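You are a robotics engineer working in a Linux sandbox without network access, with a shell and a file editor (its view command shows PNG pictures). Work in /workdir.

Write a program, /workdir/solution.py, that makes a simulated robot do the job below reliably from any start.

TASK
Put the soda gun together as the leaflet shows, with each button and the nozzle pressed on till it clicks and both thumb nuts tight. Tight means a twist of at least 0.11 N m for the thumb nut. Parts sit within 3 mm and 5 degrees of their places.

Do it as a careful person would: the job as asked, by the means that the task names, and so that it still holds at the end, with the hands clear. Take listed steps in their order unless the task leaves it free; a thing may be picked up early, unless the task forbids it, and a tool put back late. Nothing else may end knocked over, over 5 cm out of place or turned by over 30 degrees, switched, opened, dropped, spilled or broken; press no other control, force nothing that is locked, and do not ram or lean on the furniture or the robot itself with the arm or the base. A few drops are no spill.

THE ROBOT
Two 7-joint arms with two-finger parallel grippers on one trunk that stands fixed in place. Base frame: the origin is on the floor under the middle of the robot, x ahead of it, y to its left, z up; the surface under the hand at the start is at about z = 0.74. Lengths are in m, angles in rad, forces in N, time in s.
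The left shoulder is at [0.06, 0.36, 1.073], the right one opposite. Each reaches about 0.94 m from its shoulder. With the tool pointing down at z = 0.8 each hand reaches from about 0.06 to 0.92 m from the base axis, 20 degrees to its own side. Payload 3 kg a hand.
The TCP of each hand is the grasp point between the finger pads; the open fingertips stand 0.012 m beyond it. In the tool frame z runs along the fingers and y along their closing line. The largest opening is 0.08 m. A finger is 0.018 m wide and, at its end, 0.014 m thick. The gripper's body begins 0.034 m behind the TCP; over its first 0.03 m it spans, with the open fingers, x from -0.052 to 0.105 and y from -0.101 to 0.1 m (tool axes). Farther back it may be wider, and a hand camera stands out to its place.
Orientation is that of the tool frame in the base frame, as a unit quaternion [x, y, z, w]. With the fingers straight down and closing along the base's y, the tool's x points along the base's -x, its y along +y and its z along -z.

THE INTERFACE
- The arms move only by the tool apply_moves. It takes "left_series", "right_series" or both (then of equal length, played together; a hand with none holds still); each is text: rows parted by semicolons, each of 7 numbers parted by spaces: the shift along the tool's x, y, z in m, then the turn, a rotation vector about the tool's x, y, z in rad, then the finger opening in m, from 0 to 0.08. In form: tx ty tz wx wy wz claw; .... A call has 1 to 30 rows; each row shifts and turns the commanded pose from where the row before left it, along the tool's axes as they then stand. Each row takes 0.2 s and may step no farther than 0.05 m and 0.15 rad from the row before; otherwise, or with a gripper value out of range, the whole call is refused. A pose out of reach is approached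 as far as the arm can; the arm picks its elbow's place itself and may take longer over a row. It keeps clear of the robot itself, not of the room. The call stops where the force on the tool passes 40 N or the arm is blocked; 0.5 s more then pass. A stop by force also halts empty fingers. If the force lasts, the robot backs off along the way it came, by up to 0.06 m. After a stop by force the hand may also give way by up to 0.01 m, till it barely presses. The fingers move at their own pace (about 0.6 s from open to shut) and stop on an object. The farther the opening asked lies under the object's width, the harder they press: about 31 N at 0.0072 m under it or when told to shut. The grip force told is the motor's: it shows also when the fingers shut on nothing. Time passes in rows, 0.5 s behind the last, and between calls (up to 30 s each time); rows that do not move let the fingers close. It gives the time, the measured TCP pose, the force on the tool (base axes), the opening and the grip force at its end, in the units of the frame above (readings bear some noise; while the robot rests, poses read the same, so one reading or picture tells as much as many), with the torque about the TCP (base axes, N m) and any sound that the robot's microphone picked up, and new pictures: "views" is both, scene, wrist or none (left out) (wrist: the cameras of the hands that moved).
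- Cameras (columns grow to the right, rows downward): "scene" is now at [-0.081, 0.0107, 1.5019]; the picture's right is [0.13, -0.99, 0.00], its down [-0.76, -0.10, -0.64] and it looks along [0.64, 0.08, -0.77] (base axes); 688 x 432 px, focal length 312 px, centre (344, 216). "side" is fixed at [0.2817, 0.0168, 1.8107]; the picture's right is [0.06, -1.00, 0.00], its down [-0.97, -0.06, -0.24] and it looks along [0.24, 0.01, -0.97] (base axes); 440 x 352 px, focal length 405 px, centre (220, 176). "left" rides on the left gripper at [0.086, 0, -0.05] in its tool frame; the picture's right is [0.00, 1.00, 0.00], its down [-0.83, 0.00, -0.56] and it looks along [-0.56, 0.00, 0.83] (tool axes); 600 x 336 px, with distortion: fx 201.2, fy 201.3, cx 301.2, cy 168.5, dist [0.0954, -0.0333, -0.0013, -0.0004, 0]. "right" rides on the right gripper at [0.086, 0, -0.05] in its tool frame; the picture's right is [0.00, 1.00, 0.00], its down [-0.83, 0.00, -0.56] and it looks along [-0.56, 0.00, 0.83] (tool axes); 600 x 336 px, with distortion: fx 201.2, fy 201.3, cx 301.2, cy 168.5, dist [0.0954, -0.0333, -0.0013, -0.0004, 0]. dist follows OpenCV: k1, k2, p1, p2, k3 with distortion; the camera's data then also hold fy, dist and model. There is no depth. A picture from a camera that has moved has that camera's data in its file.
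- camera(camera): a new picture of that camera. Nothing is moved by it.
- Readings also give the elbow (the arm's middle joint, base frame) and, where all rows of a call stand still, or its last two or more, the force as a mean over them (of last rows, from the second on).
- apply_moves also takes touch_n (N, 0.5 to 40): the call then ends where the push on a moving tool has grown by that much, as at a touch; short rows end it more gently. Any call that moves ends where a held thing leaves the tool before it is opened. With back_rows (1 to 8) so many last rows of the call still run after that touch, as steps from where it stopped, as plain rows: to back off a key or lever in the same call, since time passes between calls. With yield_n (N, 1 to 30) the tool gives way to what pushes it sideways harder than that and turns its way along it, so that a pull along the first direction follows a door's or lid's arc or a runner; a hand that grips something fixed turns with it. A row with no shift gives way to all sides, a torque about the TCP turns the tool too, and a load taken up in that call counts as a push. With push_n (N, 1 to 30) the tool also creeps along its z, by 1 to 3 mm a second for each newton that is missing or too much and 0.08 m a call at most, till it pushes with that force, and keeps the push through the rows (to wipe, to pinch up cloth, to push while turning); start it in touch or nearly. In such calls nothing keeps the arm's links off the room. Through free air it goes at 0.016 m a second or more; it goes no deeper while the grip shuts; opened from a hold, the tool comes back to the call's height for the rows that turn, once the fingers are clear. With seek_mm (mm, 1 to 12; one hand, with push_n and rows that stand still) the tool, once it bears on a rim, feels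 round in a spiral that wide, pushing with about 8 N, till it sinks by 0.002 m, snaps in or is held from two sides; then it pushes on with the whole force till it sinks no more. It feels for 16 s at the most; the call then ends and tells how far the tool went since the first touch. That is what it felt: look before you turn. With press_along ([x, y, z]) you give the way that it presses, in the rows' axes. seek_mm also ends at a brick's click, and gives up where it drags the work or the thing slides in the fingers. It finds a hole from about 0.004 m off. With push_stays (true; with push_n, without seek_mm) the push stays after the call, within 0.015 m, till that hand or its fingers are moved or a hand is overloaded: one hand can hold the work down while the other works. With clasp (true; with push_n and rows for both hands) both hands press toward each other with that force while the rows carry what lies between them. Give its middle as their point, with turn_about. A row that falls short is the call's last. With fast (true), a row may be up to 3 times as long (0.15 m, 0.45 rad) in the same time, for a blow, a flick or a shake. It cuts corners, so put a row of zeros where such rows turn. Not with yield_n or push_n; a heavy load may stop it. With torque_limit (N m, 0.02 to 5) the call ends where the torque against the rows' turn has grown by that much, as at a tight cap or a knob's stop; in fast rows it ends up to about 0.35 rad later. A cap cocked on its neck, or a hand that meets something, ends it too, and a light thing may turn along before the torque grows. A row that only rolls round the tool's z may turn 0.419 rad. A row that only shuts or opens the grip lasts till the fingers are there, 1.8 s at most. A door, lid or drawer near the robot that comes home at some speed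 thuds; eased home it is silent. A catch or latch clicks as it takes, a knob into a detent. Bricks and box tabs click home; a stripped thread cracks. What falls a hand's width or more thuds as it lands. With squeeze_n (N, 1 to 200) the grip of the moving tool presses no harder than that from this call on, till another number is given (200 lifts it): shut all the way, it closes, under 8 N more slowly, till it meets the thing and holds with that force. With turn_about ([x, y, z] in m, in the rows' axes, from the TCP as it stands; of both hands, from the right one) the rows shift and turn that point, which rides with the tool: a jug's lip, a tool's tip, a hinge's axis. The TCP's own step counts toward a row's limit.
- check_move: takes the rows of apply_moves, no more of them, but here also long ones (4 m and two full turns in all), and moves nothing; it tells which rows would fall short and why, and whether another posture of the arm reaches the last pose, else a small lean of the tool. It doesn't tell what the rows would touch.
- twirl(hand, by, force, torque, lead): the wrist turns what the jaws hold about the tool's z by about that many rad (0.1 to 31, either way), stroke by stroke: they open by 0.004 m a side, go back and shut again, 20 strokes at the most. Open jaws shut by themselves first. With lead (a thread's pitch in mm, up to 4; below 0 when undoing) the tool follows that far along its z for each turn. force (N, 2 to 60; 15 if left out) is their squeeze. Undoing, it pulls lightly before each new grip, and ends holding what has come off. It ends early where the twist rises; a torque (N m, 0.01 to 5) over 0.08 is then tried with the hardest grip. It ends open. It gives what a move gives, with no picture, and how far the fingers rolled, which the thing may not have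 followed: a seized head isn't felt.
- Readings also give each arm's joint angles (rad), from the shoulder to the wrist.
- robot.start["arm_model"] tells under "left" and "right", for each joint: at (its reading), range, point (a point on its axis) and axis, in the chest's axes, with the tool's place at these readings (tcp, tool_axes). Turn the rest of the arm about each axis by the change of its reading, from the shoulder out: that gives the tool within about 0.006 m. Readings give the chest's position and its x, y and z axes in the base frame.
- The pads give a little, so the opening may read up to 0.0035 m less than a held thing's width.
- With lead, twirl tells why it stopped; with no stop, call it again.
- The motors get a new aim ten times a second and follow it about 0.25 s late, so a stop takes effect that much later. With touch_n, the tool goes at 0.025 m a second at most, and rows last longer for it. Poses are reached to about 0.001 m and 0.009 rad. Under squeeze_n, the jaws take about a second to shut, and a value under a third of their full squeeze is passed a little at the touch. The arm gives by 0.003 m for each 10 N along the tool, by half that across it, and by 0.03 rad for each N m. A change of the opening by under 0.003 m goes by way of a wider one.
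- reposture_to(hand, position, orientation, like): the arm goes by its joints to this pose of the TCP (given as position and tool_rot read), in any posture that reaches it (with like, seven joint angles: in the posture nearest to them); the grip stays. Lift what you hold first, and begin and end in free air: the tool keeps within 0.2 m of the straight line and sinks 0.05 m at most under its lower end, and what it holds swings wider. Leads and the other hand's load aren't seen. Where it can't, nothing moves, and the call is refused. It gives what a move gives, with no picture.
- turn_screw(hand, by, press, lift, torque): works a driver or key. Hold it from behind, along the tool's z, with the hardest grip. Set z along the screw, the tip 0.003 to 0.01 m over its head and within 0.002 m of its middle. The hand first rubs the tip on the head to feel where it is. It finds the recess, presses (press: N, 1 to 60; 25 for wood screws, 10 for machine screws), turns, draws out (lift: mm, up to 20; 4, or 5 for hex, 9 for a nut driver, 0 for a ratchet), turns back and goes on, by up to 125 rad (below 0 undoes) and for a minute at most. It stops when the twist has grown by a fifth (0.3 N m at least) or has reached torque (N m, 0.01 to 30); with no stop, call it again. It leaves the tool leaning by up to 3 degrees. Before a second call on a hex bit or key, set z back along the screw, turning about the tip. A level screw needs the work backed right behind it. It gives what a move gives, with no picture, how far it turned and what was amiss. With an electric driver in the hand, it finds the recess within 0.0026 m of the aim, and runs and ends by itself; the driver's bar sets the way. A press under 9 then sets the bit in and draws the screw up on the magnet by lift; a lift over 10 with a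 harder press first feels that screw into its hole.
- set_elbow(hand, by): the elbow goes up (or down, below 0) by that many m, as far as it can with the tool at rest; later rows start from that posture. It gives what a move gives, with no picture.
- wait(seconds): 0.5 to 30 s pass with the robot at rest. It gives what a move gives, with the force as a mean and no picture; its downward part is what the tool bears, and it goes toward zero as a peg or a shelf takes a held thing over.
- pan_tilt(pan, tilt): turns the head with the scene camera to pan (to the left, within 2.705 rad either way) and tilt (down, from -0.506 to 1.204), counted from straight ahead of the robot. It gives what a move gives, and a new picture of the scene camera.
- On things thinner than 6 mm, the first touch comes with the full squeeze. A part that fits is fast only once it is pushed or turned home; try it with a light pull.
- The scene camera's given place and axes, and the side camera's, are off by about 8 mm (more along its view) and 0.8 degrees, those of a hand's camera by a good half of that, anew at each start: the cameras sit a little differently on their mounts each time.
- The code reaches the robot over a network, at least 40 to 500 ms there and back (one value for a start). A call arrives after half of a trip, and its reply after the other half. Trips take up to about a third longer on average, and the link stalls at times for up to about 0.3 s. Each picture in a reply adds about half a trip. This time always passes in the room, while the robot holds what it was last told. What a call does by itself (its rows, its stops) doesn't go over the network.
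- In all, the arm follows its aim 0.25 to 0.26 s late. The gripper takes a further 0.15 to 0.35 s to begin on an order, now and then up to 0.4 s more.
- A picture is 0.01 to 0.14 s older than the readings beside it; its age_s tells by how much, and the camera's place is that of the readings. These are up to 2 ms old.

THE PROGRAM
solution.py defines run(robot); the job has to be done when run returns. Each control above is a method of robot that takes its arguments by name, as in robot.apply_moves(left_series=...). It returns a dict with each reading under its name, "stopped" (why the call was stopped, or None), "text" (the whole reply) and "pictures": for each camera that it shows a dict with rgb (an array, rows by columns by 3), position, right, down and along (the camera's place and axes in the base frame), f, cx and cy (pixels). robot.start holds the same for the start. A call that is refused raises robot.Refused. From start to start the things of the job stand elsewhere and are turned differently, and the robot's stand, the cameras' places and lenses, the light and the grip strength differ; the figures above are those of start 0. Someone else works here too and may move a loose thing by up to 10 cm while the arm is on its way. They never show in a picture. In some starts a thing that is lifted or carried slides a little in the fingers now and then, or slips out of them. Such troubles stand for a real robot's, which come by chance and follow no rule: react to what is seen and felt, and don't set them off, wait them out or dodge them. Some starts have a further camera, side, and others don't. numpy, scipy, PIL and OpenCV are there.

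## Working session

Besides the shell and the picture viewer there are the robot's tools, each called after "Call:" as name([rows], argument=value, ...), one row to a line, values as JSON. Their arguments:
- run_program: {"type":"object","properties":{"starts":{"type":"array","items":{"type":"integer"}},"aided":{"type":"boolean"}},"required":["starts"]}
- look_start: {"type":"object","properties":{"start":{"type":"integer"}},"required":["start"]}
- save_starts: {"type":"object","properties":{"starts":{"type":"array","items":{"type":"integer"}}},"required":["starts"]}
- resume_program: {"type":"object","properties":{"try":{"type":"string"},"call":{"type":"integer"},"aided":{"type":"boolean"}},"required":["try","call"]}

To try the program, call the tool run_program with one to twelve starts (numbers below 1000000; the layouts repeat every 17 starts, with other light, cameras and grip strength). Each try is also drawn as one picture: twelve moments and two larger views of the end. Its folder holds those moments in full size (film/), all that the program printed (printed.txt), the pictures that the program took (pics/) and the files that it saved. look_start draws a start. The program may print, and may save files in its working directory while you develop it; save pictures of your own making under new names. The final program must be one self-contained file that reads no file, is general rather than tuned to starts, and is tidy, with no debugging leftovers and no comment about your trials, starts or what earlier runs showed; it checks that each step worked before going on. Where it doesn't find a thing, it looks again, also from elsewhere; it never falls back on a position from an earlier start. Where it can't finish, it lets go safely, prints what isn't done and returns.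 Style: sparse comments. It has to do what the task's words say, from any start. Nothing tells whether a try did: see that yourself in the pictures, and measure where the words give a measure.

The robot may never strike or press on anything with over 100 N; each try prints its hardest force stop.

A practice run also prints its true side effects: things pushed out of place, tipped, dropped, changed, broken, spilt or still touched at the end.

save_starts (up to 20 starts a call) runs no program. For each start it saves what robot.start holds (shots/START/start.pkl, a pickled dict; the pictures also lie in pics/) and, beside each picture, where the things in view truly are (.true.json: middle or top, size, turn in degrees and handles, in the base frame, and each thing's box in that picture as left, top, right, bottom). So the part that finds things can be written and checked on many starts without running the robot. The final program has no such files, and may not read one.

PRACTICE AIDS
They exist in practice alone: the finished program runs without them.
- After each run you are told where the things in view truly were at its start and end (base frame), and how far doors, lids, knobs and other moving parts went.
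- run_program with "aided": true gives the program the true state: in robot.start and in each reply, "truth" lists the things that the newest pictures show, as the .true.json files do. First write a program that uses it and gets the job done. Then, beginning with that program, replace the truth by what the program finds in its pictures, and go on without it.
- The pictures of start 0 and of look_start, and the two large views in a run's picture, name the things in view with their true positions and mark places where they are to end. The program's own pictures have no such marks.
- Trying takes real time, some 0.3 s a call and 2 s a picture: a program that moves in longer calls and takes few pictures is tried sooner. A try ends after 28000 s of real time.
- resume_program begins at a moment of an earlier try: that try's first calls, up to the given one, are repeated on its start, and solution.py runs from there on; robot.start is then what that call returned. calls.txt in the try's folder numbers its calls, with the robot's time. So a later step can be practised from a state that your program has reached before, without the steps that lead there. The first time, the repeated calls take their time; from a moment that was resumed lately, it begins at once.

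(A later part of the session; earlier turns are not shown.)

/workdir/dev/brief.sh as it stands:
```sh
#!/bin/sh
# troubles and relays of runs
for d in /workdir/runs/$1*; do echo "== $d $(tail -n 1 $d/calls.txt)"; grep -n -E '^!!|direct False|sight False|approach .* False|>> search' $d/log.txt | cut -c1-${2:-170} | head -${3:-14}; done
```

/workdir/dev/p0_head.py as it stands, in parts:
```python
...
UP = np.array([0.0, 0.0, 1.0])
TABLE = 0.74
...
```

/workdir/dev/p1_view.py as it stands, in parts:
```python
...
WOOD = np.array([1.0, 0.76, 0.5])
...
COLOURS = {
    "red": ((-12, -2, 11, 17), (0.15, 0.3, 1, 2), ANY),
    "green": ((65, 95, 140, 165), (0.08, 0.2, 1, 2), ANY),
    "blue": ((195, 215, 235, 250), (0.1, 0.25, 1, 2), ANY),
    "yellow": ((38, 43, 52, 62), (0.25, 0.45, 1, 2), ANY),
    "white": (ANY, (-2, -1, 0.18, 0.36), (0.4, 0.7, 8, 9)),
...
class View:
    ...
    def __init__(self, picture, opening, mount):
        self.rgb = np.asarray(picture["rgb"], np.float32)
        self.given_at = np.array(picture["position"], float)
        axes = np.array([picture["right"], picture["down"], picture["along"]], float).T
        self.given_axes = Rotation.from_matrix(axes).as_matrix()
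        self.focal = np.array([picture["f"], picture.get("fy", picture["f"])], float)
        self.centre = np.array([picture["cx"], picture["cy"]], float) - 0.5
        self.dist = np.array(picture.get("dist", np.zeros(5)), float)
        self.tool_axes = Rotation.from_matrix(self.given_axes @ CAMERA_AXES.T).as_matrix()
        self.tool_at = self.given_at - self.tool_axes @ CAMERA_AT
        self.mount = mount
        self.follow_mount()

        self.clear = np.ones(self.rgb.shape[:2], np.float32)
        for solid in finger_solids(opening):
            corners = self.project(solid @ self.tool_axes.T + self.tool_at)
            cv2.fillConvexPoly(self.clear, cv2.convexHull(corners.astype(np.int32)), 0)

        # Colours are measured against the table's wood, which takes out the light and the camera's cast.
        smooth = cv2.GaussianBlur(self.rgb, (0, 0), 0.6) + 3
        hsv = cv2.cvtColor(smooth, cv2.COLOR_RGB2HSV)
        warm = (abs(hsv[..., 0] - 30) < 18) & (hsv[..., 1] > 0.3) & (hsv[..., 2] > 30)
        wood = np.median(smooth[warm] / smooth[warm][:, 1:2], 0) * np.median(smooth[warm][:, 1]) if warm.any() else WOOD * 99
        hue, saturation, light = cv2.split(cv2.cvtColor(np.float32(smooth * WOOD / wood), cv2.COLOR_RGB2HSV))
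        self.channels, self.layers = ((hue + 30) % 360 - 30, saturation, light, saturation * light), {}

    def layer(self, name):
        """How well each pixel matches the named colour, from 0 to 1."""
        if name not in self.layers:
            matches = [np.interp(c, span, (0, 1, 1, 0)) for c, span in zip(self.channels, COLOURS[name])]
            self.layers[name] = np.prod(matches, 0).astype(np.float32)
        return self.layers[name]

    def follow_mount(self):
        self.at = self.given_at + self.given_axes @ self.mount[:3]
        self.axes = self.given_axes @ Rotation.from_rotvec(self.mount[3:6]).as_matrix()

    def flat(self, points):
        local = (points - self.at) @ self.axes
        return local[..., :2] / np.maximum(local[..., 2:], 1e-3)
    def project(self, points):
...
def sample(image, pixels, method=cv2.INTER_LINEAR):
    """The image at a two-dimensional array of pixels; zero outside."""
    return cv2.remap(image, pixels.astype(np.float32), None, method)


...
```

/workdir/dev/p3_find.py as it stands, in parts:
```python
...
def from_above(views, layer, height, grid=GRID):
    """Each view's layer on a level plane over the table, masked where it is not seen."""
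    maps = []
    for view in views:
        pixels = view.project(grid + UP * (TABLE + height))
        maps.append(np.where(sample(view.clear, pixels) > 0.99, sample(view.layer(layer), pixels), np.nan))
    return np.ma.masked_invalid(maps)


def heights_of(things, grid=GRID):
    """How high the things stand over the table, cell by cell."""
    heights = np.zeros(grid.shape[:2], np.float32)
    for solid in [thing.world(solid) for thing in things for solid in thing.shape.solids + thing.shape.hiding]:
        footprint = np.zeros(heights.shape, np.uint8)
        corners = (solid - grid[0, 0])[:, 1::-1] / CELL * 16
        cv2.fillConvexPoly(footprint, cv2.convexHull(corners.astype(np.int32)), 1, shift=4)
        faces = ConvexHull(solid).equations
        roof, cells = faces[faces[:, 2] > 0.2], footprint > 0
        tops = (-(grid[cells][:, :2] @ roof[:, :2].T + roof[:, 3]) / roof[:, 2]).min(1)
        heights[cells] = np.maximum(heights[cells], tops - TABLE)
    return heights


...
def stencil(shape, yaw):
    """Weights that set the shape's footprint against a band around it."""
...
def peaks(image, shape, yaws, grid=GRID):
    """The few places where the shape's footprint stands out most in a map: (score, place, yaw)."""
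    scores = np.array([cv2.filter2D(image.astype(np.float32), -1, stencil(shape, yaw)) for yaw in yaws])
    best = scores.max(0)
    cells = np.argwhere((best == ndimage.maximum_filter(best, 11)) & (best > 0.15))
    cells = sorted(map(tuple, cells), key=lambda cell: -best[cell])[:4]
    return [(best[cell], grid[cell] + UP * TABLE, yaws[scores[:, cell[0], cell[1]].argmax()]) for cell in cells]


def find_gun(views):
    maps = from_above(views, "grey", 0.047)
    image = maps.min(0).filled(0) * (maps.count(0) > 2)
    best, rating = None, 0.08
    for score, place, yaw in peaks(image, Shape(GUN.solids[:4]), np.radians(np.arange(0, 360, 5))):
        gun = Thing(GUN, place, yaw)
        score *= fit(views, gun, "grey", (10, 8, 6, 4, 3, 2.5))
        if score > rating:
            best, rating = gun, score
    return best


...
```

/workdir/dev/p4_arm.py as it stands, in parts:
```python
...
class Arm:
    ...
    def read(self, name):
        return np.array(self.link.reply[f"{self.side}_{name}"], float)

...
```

Call:
run_program(starts=[34,35,38,39,40,41,44,45,47,48,49,50])

```text
start 34: the program ran to its end; ended at 1216 s after 378 calls; force stops 0; side effects: none; picture: runs/020_start34/film.png
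truly, at the start (base frame, m): button plate middle [0.462, -0.129, 0.744], turned 44.0 degrees; red button middle [0.605, 0.223, 0.748], turned -165.0 degrees; green button middle [0.584, 0.318, 0.748], turned -169.0 degrees; blue button middle [0.399, 0.192, 0.748], turned -44.0 degrees; yellow button middle [0.61, 0.161, 0.748], turned 143.0 degrees; white button middle [0.568, -0.019, 0.748], turned -17.0 degrees; orange button middle [0.761, 0.128, 0.748], turned 58.0 degrees; thumb nut middle [0.504, 0.139, 0.75], turned 176.0 degrees; thumb nut middle [0.598, -0.077, 0.75], turned 75.0 degrees; nozzle middle [0.682, 0.234, 0.765], turned -167.0 degrees; yellow dasher middle [0.573, 0.493, 0.776], turned 90.0 degrees; nozzle rest middle [0.686, 0.226, 0.747], turned -69.0 degrees; red dasher middle [0.573, 0.551, 0.776], turned 90.0 degrees; dust cap middle [0.658, 0.505, 0.75], turned 90.0 degrees; drying block middle [0.573, 0.58, 0.75], turned -90.0 degrees; purple dasher middle [0.573, 0.609, 0.776], turned 90.0 degrees
truly, at the end (base frame, m): button plate middle [0.682, 0.02, 0.81], turned 90.0 degrees; red button middle [0.696, 0.046, 0.816], turned -178.0 degrees; green button middle [0.696, 0.02, 0.816], turned 167.0 degrees; blue button middle [0.696, -0.006, 0.816], turned -43.0 degrees; yellow button middle [0.67, 0.046, 0.816], turned 108.0 degrees; white button middle [0.67, 0.02, 0.816], turned -39.0 degrees; orange button middle [0.67, -0.006, 0.816], turned 19.0 degrees; thumb nut middle [0.683, 0.075, 0.825], turned 152.0 degrees; thumb nut middle [0.683, -0.035, 0.825], turned 48.0 degrees; nozzle middle [0.683, 0.115, 0.787], turned -14.0 degrees; yellow dasher middle [0.573, 0.493, 0.776], turned 90.0 degrees
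front nut: the left arm was stopped: stopped in row 7 (left hand): the held thing left the tool; the commanded pose is now the measured one
The soda gun is assembled.
gun [682.9, 19.8] 89.96 cpu 100

start 35: the program ran to its end; ended at 1153 s after 329 calls; force stops 0; side effects: none; picture: runs/020_start35/film.png
truly, at the start (base frame, m): button plate middle [0.523, -0.072, 0.744], turned -104.0 degrees; red button middle [0.812, 0.089, 0.748], turned -119.0 degrees; green button middle [0.773, -0.012, 0.748], turned 149.0 degrees; blue button middle [0.743, 0.054, 0.748], turned -155.0 degrees; yellow button middle [0.642, -0.214, 0.748], turned 104.0 degrees; white button middle [0.627, 0.223, 0.748], turned -12.0 degrees; orange button middle [0.834, 0.173, 0.748], turned -106.0 degrees; thumb nut middle [0.699, -0.001, 0.75], turned 116.0 degrees; thumb nut middle [0.629, -0.16, 0.75], turned 161.0 degrees; nozzle middle [0.715, 0.156, 0.765], turned -168.0 degrees; nozzle rest middle [0.718, 0.147, 0.747], turned -70.0 degrees; yellow dasher middle [0.623, 0.343, 0.776], turned 90.0 degrees; dust cap middle [0.708, 0.355, 0.75], turned 90.0 degrees; red dasher middle [0.623, 0.401, 0.776], turned 90.0 degrees; dust cap middle [0.768, 0.355, 0.75], turned 90.0 degrees; dust cap middle [0.708, 0.415, 0.75], turned 90.0 degrees
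truly, at the end (base frame, m): button plate middle [0.733, -0.13, 0.81], turned -91.0 degrees; red button middle [0.746, -0.104, 0.816], turned -165.0 degrees; green button middle [0.746, -0.13, 0.816], turned 171.0 degrees; blue button middle [0.746, -0.156, 0.816], turned -161.0 degrees; yellow button middle [0.72, -0.104, 0.816], turned 142.0 degrees; white button middle [0.72, -0.13, 0.816], turned -11.0 degrees; orange button middle [0.72, -0.156, 0.816], turned -126.0 degrees; thumb nut middle [0.733, -0.075, 0.825], turned 64.0 degrees; thumb nut middle [0.733, -0.185, 0.825], turned 177.0 degrees; nozzle middle [0.733, -0.035, 0.787], turned 58.0 degrees; red dasher middle [0.623, 0.401, 0.776], turned 90.0 degrees; yellow dasher middle [0.623, 0.343, 0.776], turned 90.0 degrees; purple dasher middle [0.623, 0.459, 0.776], turned 90.0 degrees
The soda gun is assembled.
gun [732.9, -129.3] 90.07 cpu 89

start 38: the program ran to its end; ended at 1278 s after 387 calls; force stops 0; side effects: none; picture: runs/020_start38/film.png
truly, at the start (base frame, m): button plate middle [0.515, -0.12, 0.744], turned -29.0 degrees; red button middle [0.761, 0.051, 0.748], turned -114.0 degrees; green button middle [0.599, 0.057, 0.748], turned -120.0 degrees; blue button middle [0.561, 0.115, 0.748], turned -44.0 degrees; yellow button middle [0.756, 0.288, 0.748], turned 141.0 degrees; white button middle [0.505, 0.126, 0.748], turned 86.0 degrees; orange button middle [0.625, -0.025, 0.748], turned 1.0 degrees; thumb nut middle [0.625, -0.15, 0.75], turned -94.0 degrees; thumb nut middle [0.66, -0.111, 0.75], turned -1.0 degrees; nozzle middle [0.776, 0.211, 0.765], turned 176.0 degrees; yellow dasher middle [0.623, 0.393, 0.776], turned 90.0 degrees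; red dasher middle [0.623, 0.451, 0.776], turned 90.0 degrees; dust cap middle [0.708, 0.405, 0.75], turned 90.0 degrees; nozzle rest middle [0.776, 0.202, 0.747], turned -86.0 degrees; drying block middle [0.623, 0.48, 0.75], turned -90.0 degrees; purple dasher middle [0.623, 0.509, 0.776], turned 90.0 degrees
truly, at the end (base frame, m): button plate middle [0.732, -0.08, 0.81], turned 90.0 degrees; red button middle [0.746, -0.054, 0.816], turned -87.0 degrees; green button middle [0.746, -0.08, 0.816], turned -145.0 degrees; blue button middle [0.746, -0.106, 0.816], turned -35.0 degrees; yellow button middle [0.72, -0.054, 0.816], turned 138.0 degrees; white button middle [0.72, -0.08, 0.816], turned 82.0 degrees; orange button middle [0.72, -0.106, 0.816], turned 39.0 degrees; thumb nut middle [0.733, -0.135, 0.825], turned -81.0 degrees; thumb nut middle [0.733, -0.025, 0.825], turned 14.0 degrees; nozzle middle [0.733, 0.015, 0.787], turned 39.0 degrees; yellow dasher middle [0.623, 0.393, 0.776], turned 90.0 degrees; red dasher middle [0.623, 0.451, 0.776], turned 90.0 degrees
front nut: the right arm was stopped: stopped in row 10 (right hand): the held thing left the tool; the commanded pose is now the measured one
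The soda gun is assembled.
gun [733.1, -79.5] 90.08 cpu 101

start 39: the simulator could not run this start; take another

start 40: the program did not end by itself; ended at 86 s after 44 calls; force stops 0; side effects: none; picture: runs/020_start40/film.png
truly, at the start (base frame, m): button plate middle [0.453, -0.31, 0.744], turned -70.0 degrees; red button middle [0.357, 0.183, 0.748], turned -78.0 degrees; green button middle [0.708, 0.17, 0.748], turned -11.0 degrees; blue button middle [0.448, 0.105, 0.748], turned -133.0 degrees; yellow button middle [0.534, 0.097, 0.748], turned -24.0 degrees; white button middle [0.503, 0.197, 0.748], turned 42.0 degrees; orange button middle [0.721, 0.005, 0.748], turned -81.0 degrees; thumb nut middle [0.42, -0.186, 0.75], turned -70.0 degrees; thumb nut middle [0.349, 0.006, 0.75], turned -18.0 degrees; nozzle middle [0.639, 0.111, 0.765], turned 141.0 degrees; nozzle rest middle [0.635, 0.103, 0.747], turned -121.0 degrees; yellow dasher middle [0.523, 0.443, 0.776], turned 90.0 degrees; dust cap middle [0.608, 0.455, 0.75], turned 90.0 degrees; dust cap middle [0.668, 0.455, 0.75], turned 90.0 degrees; red dasher middle [0.523, 0.501, 0.776], turned 90.0 degrees; leaflet middle [0.88, -0.01, 0.873], turned -91.0 degrees
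truly, at the end (base frame, m): button plate middle [0.453, -0.31, 0.744], turned -70.0 degrees; red button middle [0.357, 0.183, 0.748], turned -78.0 degrees; green button middle [0.708, 0.17, 0.748], turned -11.0 degrees; blue button middle [0.448, 0.105, 0.748], turned -133.0 degrees; yellow button middle [0.534, 0.097, 0.748], turned -24.0 degrees; white button middle [0.503, 0.197, 0.748], turned 42.0 degrees; orange button middle [0.721, 0.005, 0.748], turned -81.0 degrees; thumb nut middle [0.42, -0.186, 0.75], turned -70.0 degrees; thumb nut middle [0.349, 0.006, 0.75], turned -18.0 degrees; nozzle middle [0.639, 0.111, 0.765], turned 141.0 degrees; nozzle rest middle [0.635, 0.103, 0.747], turned -121.0 degrees; leaflet middle [0.88, -0.01, 0.873], turned -91.0 degrees

start 41: the program ran to its end; ended at 1079 s after 318 calls; force stops 0; side effects: none; picture: runs/020_start41/film.png
truly, at the start (base frame, m): button plate middle [0.595, -0.397, 0.744], turned -1.0 degrees; red button middle [0.604, -0.233, 0.748], turned -172.0 degrees; green button middle [0.714, 0.044, 0.748], turned -16.0 degrees; blue button middle [0.603, -0.017, 0.748], turned -21.0 degrees; yellow button middle [0.727, 0.003, 0.748], turned -170.0 degrees; white button middle [0.794, -0.041, 0.748], turned 1.0 degrees; orange button middle [0.612, 0.043, 0.748], turned 52.0 degrees; thumb nut middle [0.585, -0.141, 0.75], turned -106.0 degrees; thumb nut middle [0.559, -0.263, 0.75], turned 58.0 degrees; nozzle middle [0.637, 0.157, 0.765], turned -149.0 degrees; nozzle rest middle [0.642, 0.15, 0.747], turned -51.0 degrees; yellow dasher middle [0.573, 0.343, 0.776], turned 90.0 degrees; red dasher middle [0.573, 0.401, 0.776], turned 90.0 degrees;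 dust cap middle [0.658, 0.355, 0.75], turned 90.0 degrees; dust cap middle [0.718, 0.355, 0.75], turned 90.0 degrees; drying block middle [0.573, 0.43, 0.75], turned -90.0 degrees
truly, at the end (base frame, m): button plate middle [0.683, -0.131, 0.81], turned 90.0 degrees; red button middle [0.696, -0.104, 0.816], turned -142.0 degrees; green button middle [0.696, -0.13, 0.816], turned -81.0 degrees; blue button middle [0.696, -0.156, 0.816], turned -73.0 degrees; yellow button middle [0.67, -0.104, 0.816], turned -142.0 degrees; white button middle [0.67, -0.13, 0.816], turned -124.0 degrees; orange button middle [0.67, -0.156, 0.816], turned 32.0 degrees; thumb nut middle [0.683, -0.075, 0.825], turned -84.0 degrees; thumb nut middle [0.683, -0.185, 0.825], turned 43.0 degrees; nozzle middle [0.683, -0.035, 0.787], turned -50.0 degrees; red dasher middle [0.573, 0.401, 0.776], turned 90.0 degrees; yellow dasher middle [0.573, 0.343, 0.776], turned 90.0 degrees; purple dasher middle [0.573, 0.459, 0.776], turned 90.0 degrees; drying block middle [0.573, 0.43, 0.75], turned -90.0 degrees; green dasher middle [0.573, 0.517, 0.776], turned 90.0 degrees
The soda gun is assembled.
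gun [683.6, -129.1] 90.0 cpu 91

start 44: the simulator could not run this start; take another

start 45: the program ran to its end; ended at 1036 s after 314 calls; force stops 0; side effects: none; picture: runs/020_start45/film.png
truly, at the start (base frame, m): button plate middle [0.57, -0.108, 0.744], turned -73.0 degrees; red button middle [0.676, 0.319, 0.748], turned -38.0 degrees; green button middle [0.756, 0.203, 0.748], turned 144.0 degrees; blue button middle [0.738, 0.261, 0.748], turned 78.0 degrees; yellow button middle [0.804, 0.298, 0.748], turned -141.0 degrees; white button middle [0.518, 0.224, 0.748], turned 136.0 degrees; orange button middle [0.498, 0.387, 0.748], turned 121.0 degrees; thumb nut middle [0.802, 0.103, 0.75], turned 130.0 degrees; thumb nut middle [0.67, -0.1, 0.75], turned 150.0 degrees; nozzle middle [0.737, 0.143, 0.765], turned 135.0 degrees; yellow dasher middle [0.623, 0.493, 0.776], turned 90.0 degrees; red dasher middle [0.623, 0.551, 0.776], turned 90.0 degrees; dust cap middle [0.708, 0.505, 0.75], turned 90.0 degrees; nozzle rest middle [0.732, 0.136, 0.747], turned -127.0 degrees; drying block middle [0.623, 0.58, 0.75], turned -90.0 degrees; purple dasher middle [0.623, 0.609, 0.776], turned 90.0 degrees
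truly, at the end (base frame, m): button plate middle [0.733, 0.02, 0.81], turned -90.0 degrees; red button middle [0.746, 0.046, 0.816], turned -67.0 degrees; green button middle [0.746, 0.02, 0.816], turned -168.0 degrees; blue button middle [0.746, -0.006, 0.816], turned 70.0 degrees; yellow button middle [0.72, 0.046, 0.816], turned -164.0 degrees; white button middle [0.72, 0.02, 0.816], turned 118.0 degrees; orange button middle [0.72, -0.006, 0.816], turned 86.0 degrees; thumb nut middle [0.733, 0.075, 0.825], turned -179.0 degrees; thumb nut middle [0.733, -0.035, 0.825], turned -3.0 degrees; nozzle middle [0.733, 0.115, 0.787], turned -7.0 degrees
The soda gun is assembled.
gun [733.7, 19.9] 90.01 cpu 94

start 47: the program ran to its end; ended at 1193 s after 327 calls; force stops 0; side effects: none; picture: runs/020_start47/film.png
truly, at the start (base frame, m): button plate middle [0.515, -0.248, 0.744], turned -59.0 degrees; red button middle [0.41, 0.044, 0.748], turned -38.0 degrees; green button middle [0.506, 0.045, 0.748], turned 91.0 degrees; blue button middle [0.484, -0.067, 0.748], turned 30.0 degrees; yellow button middle [0.807, -0.035, 0.748], turned -18.0 degrees; white button middle [0.745, 0.053, 0.748], turned 123.0 degrees; orange button middle [0.799, -0.174, 0.748], turned 100.0 degrees; thumb nut middle [0.689, -0.078, 0.75], turned 139.0 degrees; thumb nut middle [0.658, 0.033, 0.75], turned 40.0 degrees; nozzle middle [0.765, 0.124, 0.765], turned -167.0 degrees; yellow dasher middle [0.623, 0.343, 0.776], turned 90.0 degrees; nozzle rest middle [0.768, 0.115, 0.747], turned -69.0 degrees; red dasher middle [0.623, 0.401, 0.776], turned 90.0 degrees; dust cap middle [0.708, 0.355, 0.75], turned 90.0 degrees; drying block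 middle [0.623, 0.43, 0.75], turned -90.0 degrees; dust cap middle [0.768, 0.355, 0.75], turned 90.0 degrees
truly, at the end (base frame, m): button plate middle [0.733, -0.13, 0.81], turned -90.0 degrees; red button middle [0.746, -0.104, 0.816], turned -60.0 degrees; green button middle [0.746, -0.13, 0.816], turned 78.0 degrees; blue button middle [0.746, -0.156, 0.816], turned 33.0 degrees; yellow button middle [0.72, -0.104, 0.816], turned -150.0 degrees; white button middle [0.72, -0.13, 0.816], turned 121.0 degrees; orange button middle [0.72, -0.156, 0.816], turned 140.0 degrees; thumb nut middle [0.733, -0.185, 0.826], turned -152.0 degrees; thumb nut middle [0.733, -0.075, 0.825], turned -17.0 degrees; nozzle middle [0.733, -0.035, 0.787], turned -146.0 degrees; red dasher middle [0.623, 0.401, 0.776], turned 90.0 degrees; yellow dasher middle [0.623, 0.343, 0.776], turned 90.0 degrees; purple dasher middle [0.623, 0.459, 0.776], turned 90.0 degrees
The soda gun is assembled.
gun [732.0, -129.9] 90.0 cpu 100

start 48: the program ran to its end; ended at 1020 s after 287 calls; force stops 0; side effects: none; picture: runs/020_start48/film.png
truly, at the start (base frame, m): button plate middle [0.606, -0.288, 0.744], turned -63.0 degrees; red button middle [0.515, 0.113, 0.748], turned 118.0 degrees; green button middle [0.427, 0.372, 0.748], turned -78.0 degrees; blue button middle [0.545, -0.069, 0.748], turned 140.0 degrees; yellow button middle [0.598, 0.081, 0.748], turned -116.0 degrees; white button middle [0.581, -0.015, 0.748], turned -92.0 degrees; orange button middle [0.635, 0.187, 0.748], turned 169.0 degrees; thumb nut middle [0.464, 0.068, 0.75], turned -47.0 degrees; thumb nut middle [0.607, -0.072, 0.75], turned -123.0 degrees; nozzle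 middle [0.692, 0.288, 0.765], turned -161.0 degrees; leaflet middle [0.883, -0.007, 0.873], turned -96.0 degrees; yellow dasher middle [0.573, 0.493, 0.776], turned 90.0 degrees; nozzle rest middle [0.696, 0.28, 0.747], turned -63.0 degrees; red dasher middle [0.573, 0.551, 0.776], turned 90.0 degrees
truly, at the end (base frame, m): button plate middle [0.683, 0.02, 0.81], turned 90.0 degrees; red button middle [0.696, 0.046, 0.816], turned 78.0 degrees; green button middle [0.696, 0.02, 0.816], turned -98.0 degrees; blue button middle [0.696, -0.006, 0.816], turned 155.0 degrees; yellow button middle [0.67, 0.046, 0.816], turned -112.0 degrees; white button middle [0.67, 0.02, 0.816], turned -124.0 degrees; orange button middle [0.67, -0.006, 0.816], turned -154.0 degrees; thumb nut middle [0.683, 0.075, 0.825], turned -51.0 degrees; thumb nut middle [0.683, -0.035, 0.825], turned 3.0 degrees; nozzle middle [0.683, 0.115, 0.787], turned -2.0 degrees; yellow dasher middle [0.573, 0.493, 0.776], turned 90.0 degrees
The soda gun is assembled.
gun [682.3, 20.1] 89.9 cpu 88

start 49: the program ran to its end; ended at 1046 s after 315 calls; force stops 0; side effects: none; picture: runs/020_start49/film.png
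truly, at the start (base frame, m): button plate middle [0.511, -0.339, 0.744], turned -77.0 degrees; red button middle [0.497, 0.05, 0.748], turned 83.0 degrees; green button middle [0.572, -0.099, 0.748], turned 62.0 degrees; blue button middle [0.723, 0.092, 0.748], turned -64.0 degrees; yellow button middle [0.604, -0.195, 0.748], turned -115.0 degrees; white button middle [0.527, 0.2, 0.748], turned -90.0 degrees; orange button middle [0.757, 0.248, 0.748], turned -2.0 degrees; thumb nut middle [0.659, -0.311, 0.75], turned 165.0 degrees; thumb nut middle [0.512, -0.191, 0.75], turned -162.0 degrees; nozzle middle [0.584, 0.187, 0.765], turned -173.0 degrees; nozzle rest middle [0.586, 0.178, 0.747], turned -75.0 degrees; yellow dasher middle [0.573, 0.393, 0.776], turned 90.0 degrees; dust cap middle [0.658, 0.405, 0.75], turned 90.0 degrees; red dasher middle [0.573, 0.451, 0.776], turned 90.0 degrees; dust cap middle [0.718, 0.405, 0.75], turned 90.0 degrees
truly, at the end (base frame, m): button plate middle [0.683, -0.08, 0.81], turned -90.0 degrees; red button middle [0.696, -0.054, 0.816], turned 66.0 degrees; green button middle [0.696, -0.08, 0.816], turned 84.0 degrees; blue button middle [0.696, -0.106, 0.816], turned -53.0 degrees; yellow button middle [0.67, -0.054, 0.816], turned -70.0 degrees; white button middle [0.67, -0.08, 0.816], turned -113.0 degrees; orange button middle [0.67, -0.106, 0.816], turned -12.0 degrees; thumb nut middle [0.683, -0.135, 0.825], turned 132.0 degrees; thumb nut middle [0.683, -0.025, 0.825], turned -166.0 degrees; nozzle middle [0.683, 0.015, 0.787], turned -15.0 degrees; yellow dasher middle [0.573, 0.393, 0.776], turned 90.0 degrees; red dasher middle [0.573, 0.451, 0.776], turned 90.0 degrees; purple dasher middle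 [0.573, 0.509, 0.776], turned 90.0 degrees; drying block middle [0.573, 0.48, 0.75], turned -90.0 degrees
The soda gun is assembled.
gun [682.8, -79.4] 89.97 cpu 94

start 50: the program ran to its end; ended at 1136 s after 313 calls; force stops 0; side effects: none; picture: runs/020_start50/film.png
truly, at the start (base frame, m): button plate middle [0.486, -0.066, 0.744], turned 14.0 degrees; red button middle [0.787, 0.247, 0.748], turned -57.0 degrees; green button middle [0.62, -0.17, 0.748], turned -179.0 degrees; blue button middle [0.751, 0.053, 0.748], turned 62.0 degrees; yellow button middle [0.475, 0.048, 0.748], turned -96.0 degrees; white button middle [0.7, 0.275, 0.748], turned 102.0 degrees; orange button middle [0.77, -0.007, 0.748], turned -177.0 degrees; thumb nut middle [0.574, -0.166, 0.75], turned -44.0 degrees; thumb nut middle [0.614, 0.011, 0.75], turned 36.0 degrees; nozzle middle [0.657, 0.15, 0.765], turned -177.0 degrees; nozzle rest middle [0.658, 0.141, 0.747], turned -80.0 degrees; yellow dasher middle [0.573, 0.393, 0.776], turned 90.0 degrees; dust cap middle [0.658, 0.405, 0.75], turned 90.0 degrees; red dasher middle [0.573, 0.451, 0.776], turned 90.0 degrees
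truly, at the end (base frame, m): button plate middle [0.683, -0.08, 0.81], turned 90.0 degrees; red button middle [0.696, -0.054, 0.816], turned -68.0 degrees; green button middle [0.696, -0.08, 0.816], turned -126.0 degrees; blue button middle [0.696, -0.106, 0.816], turned 112.0 degrees; yellow button middle [0.67, -0.054, 0.816], turned -86.0 degrees; white button middle [0.67, -0.08, 0.816], turned 55.0 degrees; orange button middle [0.67, -0.106, 0.816], turned -108.0 degrees; thumb nut middle [0.683, -0.135, 0.825], turned -48.0 degrees; thumb nut middle [0.683, -0.025, 0.825], turned 60.0 degrees; nozzle middle [0.683, 0.015, 0.787], turned -4.0 degrees; yellow dasher middle [0.573, 0.393, 0.776], turned 90.0 degrees; red dasher middle [0.573, 0.451, 0.776], turned 90.0 degrees; purple dasher middle [0.573, 0.509, 0.776], turned 90.0 degrees; drying block middle [0.573, 0.48, 0.75], turned -90.0 degrees
The soda gun is assembled.
gun [682.5, -79.9] 90.0 cpu 103
```

```bash
cd /workdir; ls -la runs/020_start40 runs/020_start39 runs/020_start44 2>&1 | head -40; cat runs/020_start40/printed.txt; tail -5 runs/020_start40/calls.txt; tail -8 runs/020_start40/log.txt | cut -c1-200; ls runs/020_start40/pics | tail -4; free -m; df -h /workdir /tmp
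```

```text
runs/020_start39:
total 76
drwxr-xr-x  4 agent agent  4096 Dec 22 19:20 .
drwxr-xr-x 62 agent agent  4096 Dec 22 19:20 ..
drwxr-xr-x  2 agent agent  4096 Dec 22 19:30 .link
-rw-r--r--  1 agent agent  3707 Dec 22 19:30 log.txt
drwxr-xr-x  2 agent agent  4096 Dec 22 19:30 pics
-rw-r--r--  1 agent agent     0 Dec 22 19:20 printed.txt
-rw-r--r--  1 agent agent 56103 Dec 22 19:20 solution.py

runs/020_start40:
total 1512
drwxr-xr-x  4 agent agent    4096 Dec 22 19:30 .
drwxr-xr-x 62 agent agent    4096 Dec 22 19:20 ..
-rw-r--r--  1 agent agent     961 Jan  1  1970 calls.txt
drwxr-xr-x  2 agent agent    4096 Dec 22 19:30 film
-rw-r--r--  1 agent agent 1465255 Jan  1  1970 film.png
-rw-r--r--  1 agent agent    3823 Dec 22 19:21 log.txt
drwxr-xr-x  2 agent agent    4096 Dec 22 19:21 pics
-rw-r--r--  1 agent agent       0 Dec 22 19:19 printed.txt
-rw-r--r--  1 agent agent   56103 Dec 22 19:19 solution.py

runs/020_start44:
total 76
drwxr-xr-x  4 agent agent  4096 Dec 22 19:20 .
drwxr-xr-x 62 agent agent  4096 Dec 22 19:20 ..
drwxr-xr-x  2 agent agent  4096 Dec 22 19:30 .link
-rw-r--r--  1 agent agent  3803 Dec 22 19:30 log.txt
drwxr-xr-x  2 agent agent  4096 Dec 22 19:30 pics
-rw-r--r--  1 agent agent     0 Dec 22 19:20 printed.txt
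-rw-r--r--  1 agent agent 56103 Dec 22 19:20 solution.py
40 79.6 s apply_moves
41 80.4 s apply_moves
42 83.5 s apply_moves
43 84.9 s reposture_to
44 85.7 s apply_moves
#37 t74 l apply 13  p[631.2, -50.2, 150.1] F[-0.5, -0.3, -0.8] w79.9 j0.6 e0.29  
#38 t75 l repos 1  p[630.9, -50.5, 150.3] F[0.4, 0.0, -0.2] w79.9 j-0.0 e0.22  
#39 t76 l apply 1 {'views': 'wrist'} p[630.9, -50.2, 150.0] F[0.1, -0.3, 0.4] w79.9 j-0.0 e0.22  
#40 t80 l apply 14  p[632.9, -49.9, 149.9] F[0.5, -0.7, 0.0] w79.9 j0.1 e0.20  
#41 t80 l apply 1 {'views': 'wrist'} p[633.0, -49.8, 150.1] F[-0.1, -0.1, -0.8] w79.9 j0.1 e0.20  
#42 t84 l apply 12  p[630.6, -49.8, 150.3] F[0.2, 0.0, -0.4] w79.9 j0.4 e0.26  
#43 t85 l repos 1  p[630.6, -50.1, 150.7] F[0.2, -0.9, -0.4] w79.9 j0.0 e0.21  
#44 t86 l apply 1 {'views': 'wrist'} p[630.5, -50.0, 150.4] F[-0.1, 0.2, 0.2] w79.9 j0.0 e0.21  
053_left.json
053_left.png
057_left.json
057_left.png
               total        used        free      shared  buff/cache   available
Mem:            3984         332        3381          13         496        3652
Swap:              0           0           0
Filesystem      Size  Used Avail Use% Mounted on
/dev/vda        252G  3.8G   78G   5% /
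/dev/vda        252G  3.8G   78G   5% /
```

```bash
cd /workdir/dev; python3 - <<'EOF'
p='p1_view.py'; s=open(p).read()
old=s[s.index("        # Colours are measured against"):s.index("    def follow_mount")]
new='''        # Colours are measured against the table's wood, which takes out the light and the camera's cast.
        smooth = self.smoothed()
        hsv = cv2.cvtColor(smooth, cv2.COLOR_RGB2HSV)
        warm = smooth[(abs(hsv[..., 0] - 30) < 18) & (hsv[..., 1] > 0.3) & (hsv[..., 2] > 30)]
        self.wood = np.median(warm / warm[:, 1:2], 0) * np.median(warm[:, 1]) if len(warm) else WOOD * 99
        self.last_layer = {}

    def smoothed(self):
        return cv2.GaussianBlur(self.rgb, (0, 0), 0.6) + 3

    def layer(self, name):
        """How well each pixel matches the named colour, from 0 to 1."""
        if name not in self.last_layer:
            balanced = np.float32(self.smoothed() * WOOD / self.wood)
            hue, saturation, light = cv2.split(cv2.cvtColor(balanced, cv2.COLOR_RGB2HSV))
            channels = (hue + 30) % 360 - 30, saturation, light, saturation * light
            matches = [np.interp(c, span, (0, 1, 1, 0)) for c, span in zip(channels, COLOURS[name])]
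            self.last_layer = {name: np.prod(matches, 0).astype(np.float32)}
        return self.last_layer[name]

'''
s=s.replace(old,new); open(p,'w').write(s)
p='p3_find.py'; s=open(p).read()
old=s[s.index("    scores = np.array([cv2.filter2D"):s.index("def find_gun")]
new='''    best, turns = np.zeros((2, *image.shape), np.float32)
    for yaw in yaws:
        scores = cv2.filter2D(image.astype(np.float32), -1, stencil(shape, yaw))
        turns[scores > best] = yaw
        best = np.maximum(best, scores)
    cells = np.argwhere((best == ndimage.maximum_filter(best, 11)) & (best > 0.15))
    cells = sorted(map(tuple, cells), key=lambda cell: -best[cell])[:4]
    return [(best[cell], grid[cell] + UP * TABLE, float(turns[cell])) for cell in cells]


'''
s=s.replace(old,new)
old=s[s.index("    maps = []\n"):s.index("def heights_of")]
new='''    maps = np.ma.masked_all((len(views), *grid.shape[:2]), np.float32)
    for index, view in enumerate(views):
        pixels = view.project(grid + UP * (TABLE + height))
        maps[index] = np.ma.masked_where(sample(view.clear, pixels) < 0.99, sample(view.layer(layer), pixels))
    return maps


'''
s=s.replace(old,new)
open(p,'w').write(s)
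EOF
python3 t26.py 020_start34 v
```

```text
numpy (28, 27)
imports (97, 102)
loaded (110, 133)
find_gun (164, 187) 2.06
map_leaflets (181, 195) 0.35
map_leaflets (204, 244) 0.55
find_part (248, 247) 1.2
find_part (232, 247) 1.56
find_part (246, 247) 0.77
find_part (231, 247) 0.75
find_part (245, 247) 0.73
find_part (246, 247) 0.77
find_part (247, 247) 0.8
find_part (231, 247) 0.81
find_part (231, 247) 1.22
find_part (242, 247) 1.5
map_strangers (245, 247) 0.42
learn (215, 247) 18.1
[682.86  19.81 740.  ] 89.96 {'nozzle': [682.4, 234.2], 'plate': [461.8, -129.0], 'red': [604.6, 222.4], 'green': [584.5, 318.1], 'blue': [398.9, 191.8], 'yellow': [610.0, 162.2], 'white': [567.3, -19.2], 'orange': [760.7, 127.8], 'front nut': [504.1, 139.4], 'rear nut': [598.0, -77.1]} 4774.640007966531
plan (215, 247) 0.2
```

```bash
cd /workdir; sh dev/brief.sh 020 150 8 2>/dev/null; for s in 34 35 38 41 45 47 48 49 50; do echo "-- $s"; grep -E 'twirl' runs/020_start$s/log.txt | sed -E "s/.*(p\[[^]]*\]).*(\{'fingers rolled[^}]*\}|\{'strokes[^}]*\}|\{'heard[^}]*\})(.*)/\1 \2 \3/" | cut -c1-140 | awk '{print $3,$6,$7,$8,$9,$NF}' | tr '\n' ';'; echo; done
```

```text
== /workdir/runs/020_start34 378 1215.9 s reposture_to
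320:!! mount_nut the left arm was stopped: stopped in row 7 (left hand): the held thing left the tool; the commanded pose is now the measured one
322:>> search front nut
394:<< approach rear nut False
419:<< approach rear nut False
== /workdir/runs/020_start35 329 1153.0 s reposture_to
210:<< plan_for orange cost 0.17 left (0.0, 0.0169, 0.1, 0.0, 0.0) take [833.6, 174.7, 16.9] 5.73 put [597.7, 36.4, 16.9] 5.41 direct False
== /workdir/runs/020_start38 387 1278.4 s reposture_to
119:<< plan_for blue cost 0.15 left (0.0, 0.0165, 0.0, 0.0, 0.0) take [561.0, 115.0, 16.5] 5.55 put [562.0, 0.0, 16.5] 5.41 direct False
268:<< approach orange False
284:<< approach orange False
333:<< plan_for front nut cost 0.34 right (0.0, 0.0207, 0.3, 0.0, 0.0) take [658.9, -110.6, 20.7] 6.27 put [596.9, -1.0, 20.7] 6.98 direct False
354:!! set_down the right arm was stopped: stopped in row 10 (right hand): the held thing left the tool; the commanded pose is now the measured one
356:>> search front nut
428:<< approach rear nut False
== /workdir/runs/020_start39 
== /workdir/runs/020_start40 44 85.7 s apply_moves
== /workdir/runs/020_start41 318 1078.7 s reposture_to
292:<< approach front nut False
== /workdir/runs/020_start44 
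== /workdir/runs/020_start45 314 1035.4 s reposture_to
189:<< approach white False
== /workdir/runs/020_start47 327 1192.5 s reposture_to
205:<< plan_for orange cost 0.94 right (0.0, 0.0247, 0.0, -0.2, 0.0) take [798.4, -174.4, 24.7] 0.09 put [596.3, -0.9, 24.7] 6.63 direct False
330:<< plan_for rear nut cost 0.76 right (0.0, 0.0261, -0.4, 0.0, 0.0) take [685.9, -78.0, 26.1] 3.15 put [598.7, 1.8, 26.1] 7.50 direct False
== /workdir/runs/020_start48 287 1020.1 s reposture_to
== /workdir/runs/020_start49 315 1046.2 s reposture_to
295:<< approach front nut False
== /workdir/runs/020_start50 313 1135.7 s reposture_to
62:<< approach red False
-- 34
97.4] 14.992, 'strokes': 6}  6};97.5] 14.992, 'strokes': 6}  6};97.4] 7.383, 'strokes': 5} the for;97.4] 0.035, 'strokes': 2} the for;98.0] 14.992, 'strokes': 7}  7};97.1] 14.992, 'strokes': 8}  8};97.3] 7.138, 'strokes': 5} the for;97.3] 0.157, 'strokes': 2} the for;
-- 35
97.6] 14.992, 'strokes': 7}  7};97.1] 14.992, 'strokes': 7}  7};97.0] 7.941, 'strokes': 6} the for;97.6] 1.065, 'strokes': 4} the for;97.9] 0.384, 'strokes': 2} the for;97.3] 14.992, 'strokes': 6}  6};97.6] 8.378, 'strokes': 7}  7};97.7] 14.067, 'strokes': 9}  9};97.7] 0.035, 'strokes': 2} the for;
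-- 38
97.1] 14.992, 'strokes': 7}  7};97.1] 0.873, 'strokes': 2} the for;97.2] 14.992, 'strokes': 8}  8};97.2] 6.388, 'strokes': 5} the for;97.4] 0.035, 'strokes': 2} the for;97.3] 14.992, 'strokes': 6}  6};97.3] 0.942, 'strokes': 2} the for;97.1] 3.334, 'strokes': 4} the for;97.3] 0.82, 'strokes': 2} the for;97.1] 11.956, 'strokes': 9}  9};97.6] 4.59, 'strokes': 7} the for;97.5] 0.035, 'strokes': 2} the for;
-- 41
97.7] 14.992, 'strokes': 6}  6};97.3] 14.992, 'strokes': 7}  7};97.0] 7.959, 'strokes': 5} the for;97.0] 0.017, 'strokes': 2} the for;97.1] 14.992, 'strokes': 8}  8};97.4] 12.409, 'strokes': 6}  6};97.1] 10.21, 'strokes': 6} the for;97.0] 3.176, 'strokes': 5} the for;97.5] 0.471, 'strokes': 2} the for;
-- 45
100.8] 14.992, 'strokes': 6}  6};98.9] 14.992, 'strokes': 6}  6};98.2] 7.924, 'strokes': 6} the for;98.2] 0.035, 'strokes': 2} the for;100.2] 14.992, 'strokes': 7}  7};98.0] 14.992, 'strokes': 6}  6};96.7] 7.767, 'strokes': 5} the for;96.6] 0.035, 'strokes': 2} the for;
-- 47
97.2] 14.992, 'strokes': 8}  8};98.8] 10.996, 'strokes': 8}  8};97.5] 11.31, 'strokes': 7} the for;97.5] 0.017, 'strokes': 2} the for;97.0] 12.374, 'strokes': 8} the for;96.9] 3.142, 'strokes': 4} the for;96.6] 14.992, 'strokes': 8}  8};96.1] 2.286, 'strokes': 4} it held;96.6] 0.401, 'strokes': 2} the for;
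-- 48
98.1] 14.992, 'strokes': 6}  6};98.6] 14.992, 'strokes': 7}  7};98.2] 6.999, 'strokes': 6} the for;98.1] 0.017, 'strokes': 2} the for;96.9] 13.02, 'strokes': 7} the for;97.0] 0.332, 'strokes': 2} the for;97.1] 8.535, 'strokes': 9}  9};96.7] 12.078, 'strokes': 8}  8};96.9] 0.646, 'strokes': 2} the for;
-- 49
97.3] 14.242, 'strokes': 7}  7};97.4] 14.992, 'strokes': 6}  6};97.3] 7.365, 'strokes': 5} the for;97.3] 0.035, 'strokes': 2} the for;99.6] 14.992, 'strokes': 6}  6};97.9] 13.771, 'strokes': 7}  7};98.4] 8.552, 'strokes': 9} the for;98.5] 0.035, 'strokes': 2} the for;
-- 50
97.3] 11.153, 'strokes': 9}  9};97.3] 14.992, 'strokes': 6}  6};97.5] 11.345, 'strokes': 6} the for;97.6] 0.035, 'strokes': 2} the for;97.2] 0.977, 'strokes': 2} the for;97.2] 13.98, 'strokes': 7}  7};97.2] 1.047, 'strokes': 2} the for;96.9] 14.992, 'strokes': 6}  6};97.2] 6.58, 'strokes': 5} the for;97.3] 0.035, 'strokes': 2} the for;
```

```bash
cd /workdir; grep -n -A22 '>> mount_nut' runs/020_start47/log.txt | cut -c1-250
```

```text
317:>> mount_nut
318-#243 t601 r apply 5  p[658.6, 31.9, 138.9] F[-0.5, 0.3, -0.3] w21.0 j0.2 e-0.23  
319-#244 t603 r apply 9  p[732.1, -74.1, 138.7] F[0.2, -0.3, -0.2] w21.0 j0.1 e-0.25  
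320-#245 t605 r apply 2  p[733.5, -74.7, 123.3] F[0.7, 0.1, -0.2] w21.0 j0.0 e-0.26  
321-#246 t607 r apply 2 {'touch_n': 6} p[732.8, -74.4, 104.2] F[-0.2, 0.2, 0.2] w21.0 j0.0 e-0.25  
322-#247 t615 r apply 3 {'push_n': 8, 'seek_mm': 3} p[733.5, -74.4, 98.3] F[0.7, -0.3, 0.0] w21.0 j0.1 e-0.25 {'the right tool went since the first touch': [0.0003, 0.0002, -0.0003]} row 3 (right hand): it sank and bears again, or is held from two si
323-#248 t679 r twirl 1 {'by': 15, 'force': 15, 'torque': 0.14, 'lead': 0.8} p[733.0, -74.9, 97.2] F[-0.3, -1.0, -0.6] w34.4 j0.3 e-0.28 {'fingers rolled': 14.992, 'strokes': 8} 
324-#249 t749 r twirl 1 {'by': 15, 'force': 15, 'torque': 0.14, 'lead': 0.8} p[733.4, -75.4, 98.8] F[-0.1, 0.4, 0.6] w34.2 j-0.2 e-0.21 {'fingers rolled': 10.996, 'strokes': 8} 
325-#250 t812 r twirl 1 {'by': 15, 'force': 15, 'torque': 0.14, 'lead': 0.8} p[733.1, -75.0, 97.5] F[-0.4, -0.2, -0.4] w33.2 j0.2 e-0.27 {'fingers rolled': 11.31, 'strokes': 7} the twist at the wrist rose to the torque asked for
326-#251 t825 r twirl 1 {'by': 15, 'force': 15, 'torque': 0.14, 'lead': 0.8} p[733.2, -75.0, 97.5] F[0.0, -0.2, -0.7] w33.2 j0.2 e-0.27 {'fingers rolled': 0.017, 'strokes': 2} the twist at the wrist rose to the torque asked for
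327-#252 t826 r apply 3  p[733.2, -75.0, 97.5] F[1.4, -0.2, 0.1] w38.1 j0.2 e-0.27  
328-#253 t828 r apply 3  p[732.5, -75.3, 137.0] F[0.7, 0.4, 0.2] w38.1 j0.2 e-0.28  
329->> plan_for rear nut
330-<< plan_for rear nut cost 0.76 right (0.0, 0.0261, -0.4, 0.0, 0.0) take [685.9, -78.0, 26.1] 3.15 put [598.7, 1.8, 26.1] 7.50 direct False
331->> sight rear nut
332-#254 t834 r repos 1  p[732.4, -75.5, 138.7] F[-0.2, -0.1, -0.2] w38.1 j0.0 e-0.25  
333-#255 t837 r apply 8  p[636.1, 28.5, 139.6] F[-0.3, -0.6, 0.5] w38.1 j-0.0 e-0.21  
334-#256 t838 r apply 1 {'views': 'wrist'} p[636.2, 28.5, 139.6] F[0.6, 0.0, 0.6] w38.1 j-0.0 e-0.21  
335-#257 t841 r apply 7  p[611.2, -168.8, 138.3] F[0.1, -0.1, -0.2] w38.1 j-0.1 e-0.29  
336-#258 t842 r apply 1 {'views': 'wrist'} p[611.3, -168.3, 138.2] F[-0.1, 0.9, -0.7] w38.1 j-0.1 e-0.29  
337-<< sight True [687.8, -77.1, 0.0] yaw 26 tilt 0
338->> approach rear nut
339-#259 t844 r apply 6  p[687.0, -76.6, 139.7] F[0.1, -1.0, 0.6] w38.1 j-0.1 e-0.25  
--
376:>> mount_nut
377-#286 t904 r apply 4  p[598.9, -1.4, 138.5] F[0.0, -0.1, -0.6] w20.9 j0.2 e-0.26  
378-#287 t906 r apply 7  p[732.4, -185.0, 139.8] F[0.2, -0.4, 0.5] w20.9 j0.2 e-0.32  
379-#288 t907 r apply 2  p[732.2, -185.1, 123.1] F[0.2, 0.3, -0.8] w21.0 j0.2 e-0.32  
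380-#289 t909 r apply 2 {'touch_n': 6} p[733.6, -184.6, 104.0] F[0.3, 0.0, 0.2] w21.0 j0.1 e-0.31  
381-#290 t910 r apply 2 {'touch_n': 6} p[733.6, -185.6, 104.2] F[0.4, -0.1, 0.6] w21.0 j0.2 e-0.31  
382-#291 t912 r apply 2 {'touch_n': 6} p[733.6, -185.5, 104.1] F[0.6, -0.2, -1.4] w21.0 j0.2 e-0.31  
383-#292 t919 r apply 3 {'push_n': 8, 'seek_mm': 3} p[732.6, -185.1, 98.6] F[-1.9, -0.7, 0.6] w21.0 j0.1 e-0.31 {'the right tool went since the first touch': [-0.0001, -0.0001, -0.0001]} row 3 (right hand): it sank and bears again, or is held from tw
384-#293 t986 r twirl 1 {'by': 15, 'force': 15, 'torque': 0.14, 'lead': 0.8} p[733.2, -184.8, 97.0] F[-0.2, -0.7, -0.2] w34.3 j0.1 e-0.31 {'fingers rolled': 12.374, 'strokes': 8} the twist at the wrist rose to the torque asked for
385-#294 t1015 r twirl 1 {'by': 15, 'force': 15, 'torque': 0.14, 'lead': 0.8} p[733.0, -184.9, 96.9] F[-0.7, 1.0, -0.2] w34.3 j0.1 e-0.30 {'fingers rolled': 3.142, 'strokes': 4} the twist at the wrist rose to the torque asked for
386-#295 t1086 r twirl 1 {'by': 15, 'force': 15, 'torque': 0.14, 'lead': 0.8} p[732.9, -185.0, 96.6] F[0.5, -0.9, -0.2] w34.1 j0.1 e-0.31 {'fingers rolled': 14.992, 'strokes': 8} 
387-#296 t1112 r twirl 1 {'by': 15, 'force': 15, 'torque': 0.14, 'lead': 0.8} p[733.0, -184.9, 96.1] F[0.2, 0.8, 0.2] w21.0 j0.3 e-0.33 {'fingers rolled': 2.286, 'strokes': 4} it has come off its thread and is still held
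388-#297 t1125 r twirl 1 {'by': 15, 'force': 15, 'torque': 0.14, 'lead': 0.8} p[733.7, -184.4, 96.6] F[0.4, -0.7, 0.4] w33.0 j0.2 e-0.32 {'fingers rolled': 0.401, 'strokes': 2} the twist at the wrist rose to the torque asked for
389-#298 t1126 r apply 3  p[733.7, -184.4, 96.6] F[0.1, -0.3, 0.5] w38.2 j0.2 e-0.32  
390-#299 t1128 r apply 3  p[733.1, -183.8, 136.9] F[0.1, -0.4, -0.8] w38.2 j0.2 e-0.32  
391->> plan_for nozzle
392-<< plan_for nozzle cost 0.42 left (0.003, 0.0225, 0.36, 0.0, 0.0) take [763.7, 122.7, 32.8] 5.05 put [732.0, -36.1, 54.0] 4.71 direct True
393->> sight nozzle
394-#300 t1129 r apply 2  p[733.3, -184.5, 168.9] F[0.0, -0.4, 0.5] w38.2 j0.2 e-0.32  
395-#301 t1133 r repos 1  p[400.8, -390.2, 408.7] F[0.2, 0.0, -0.4] w38.2 j0.0 e-0.35  
396-#302 t1137 l repos 1  p[400.2, 390.3, 409.4] F[-0.7, 1.0, -0.7] w80.1 j-0.0 e0.35  
397-#303 t1141 l apply 16  p[677.9, 206.6, 139.9] F[0.0, 0.1, -1.1] w56.1 j0.1 e0.32  
398-#304 t1142 l apply 1 {'views': 'wrist'} p[677.9, 207.0, 140.2] F[1.0, 0.5, 0.1] w56.1 j0.1 e0.32  
```

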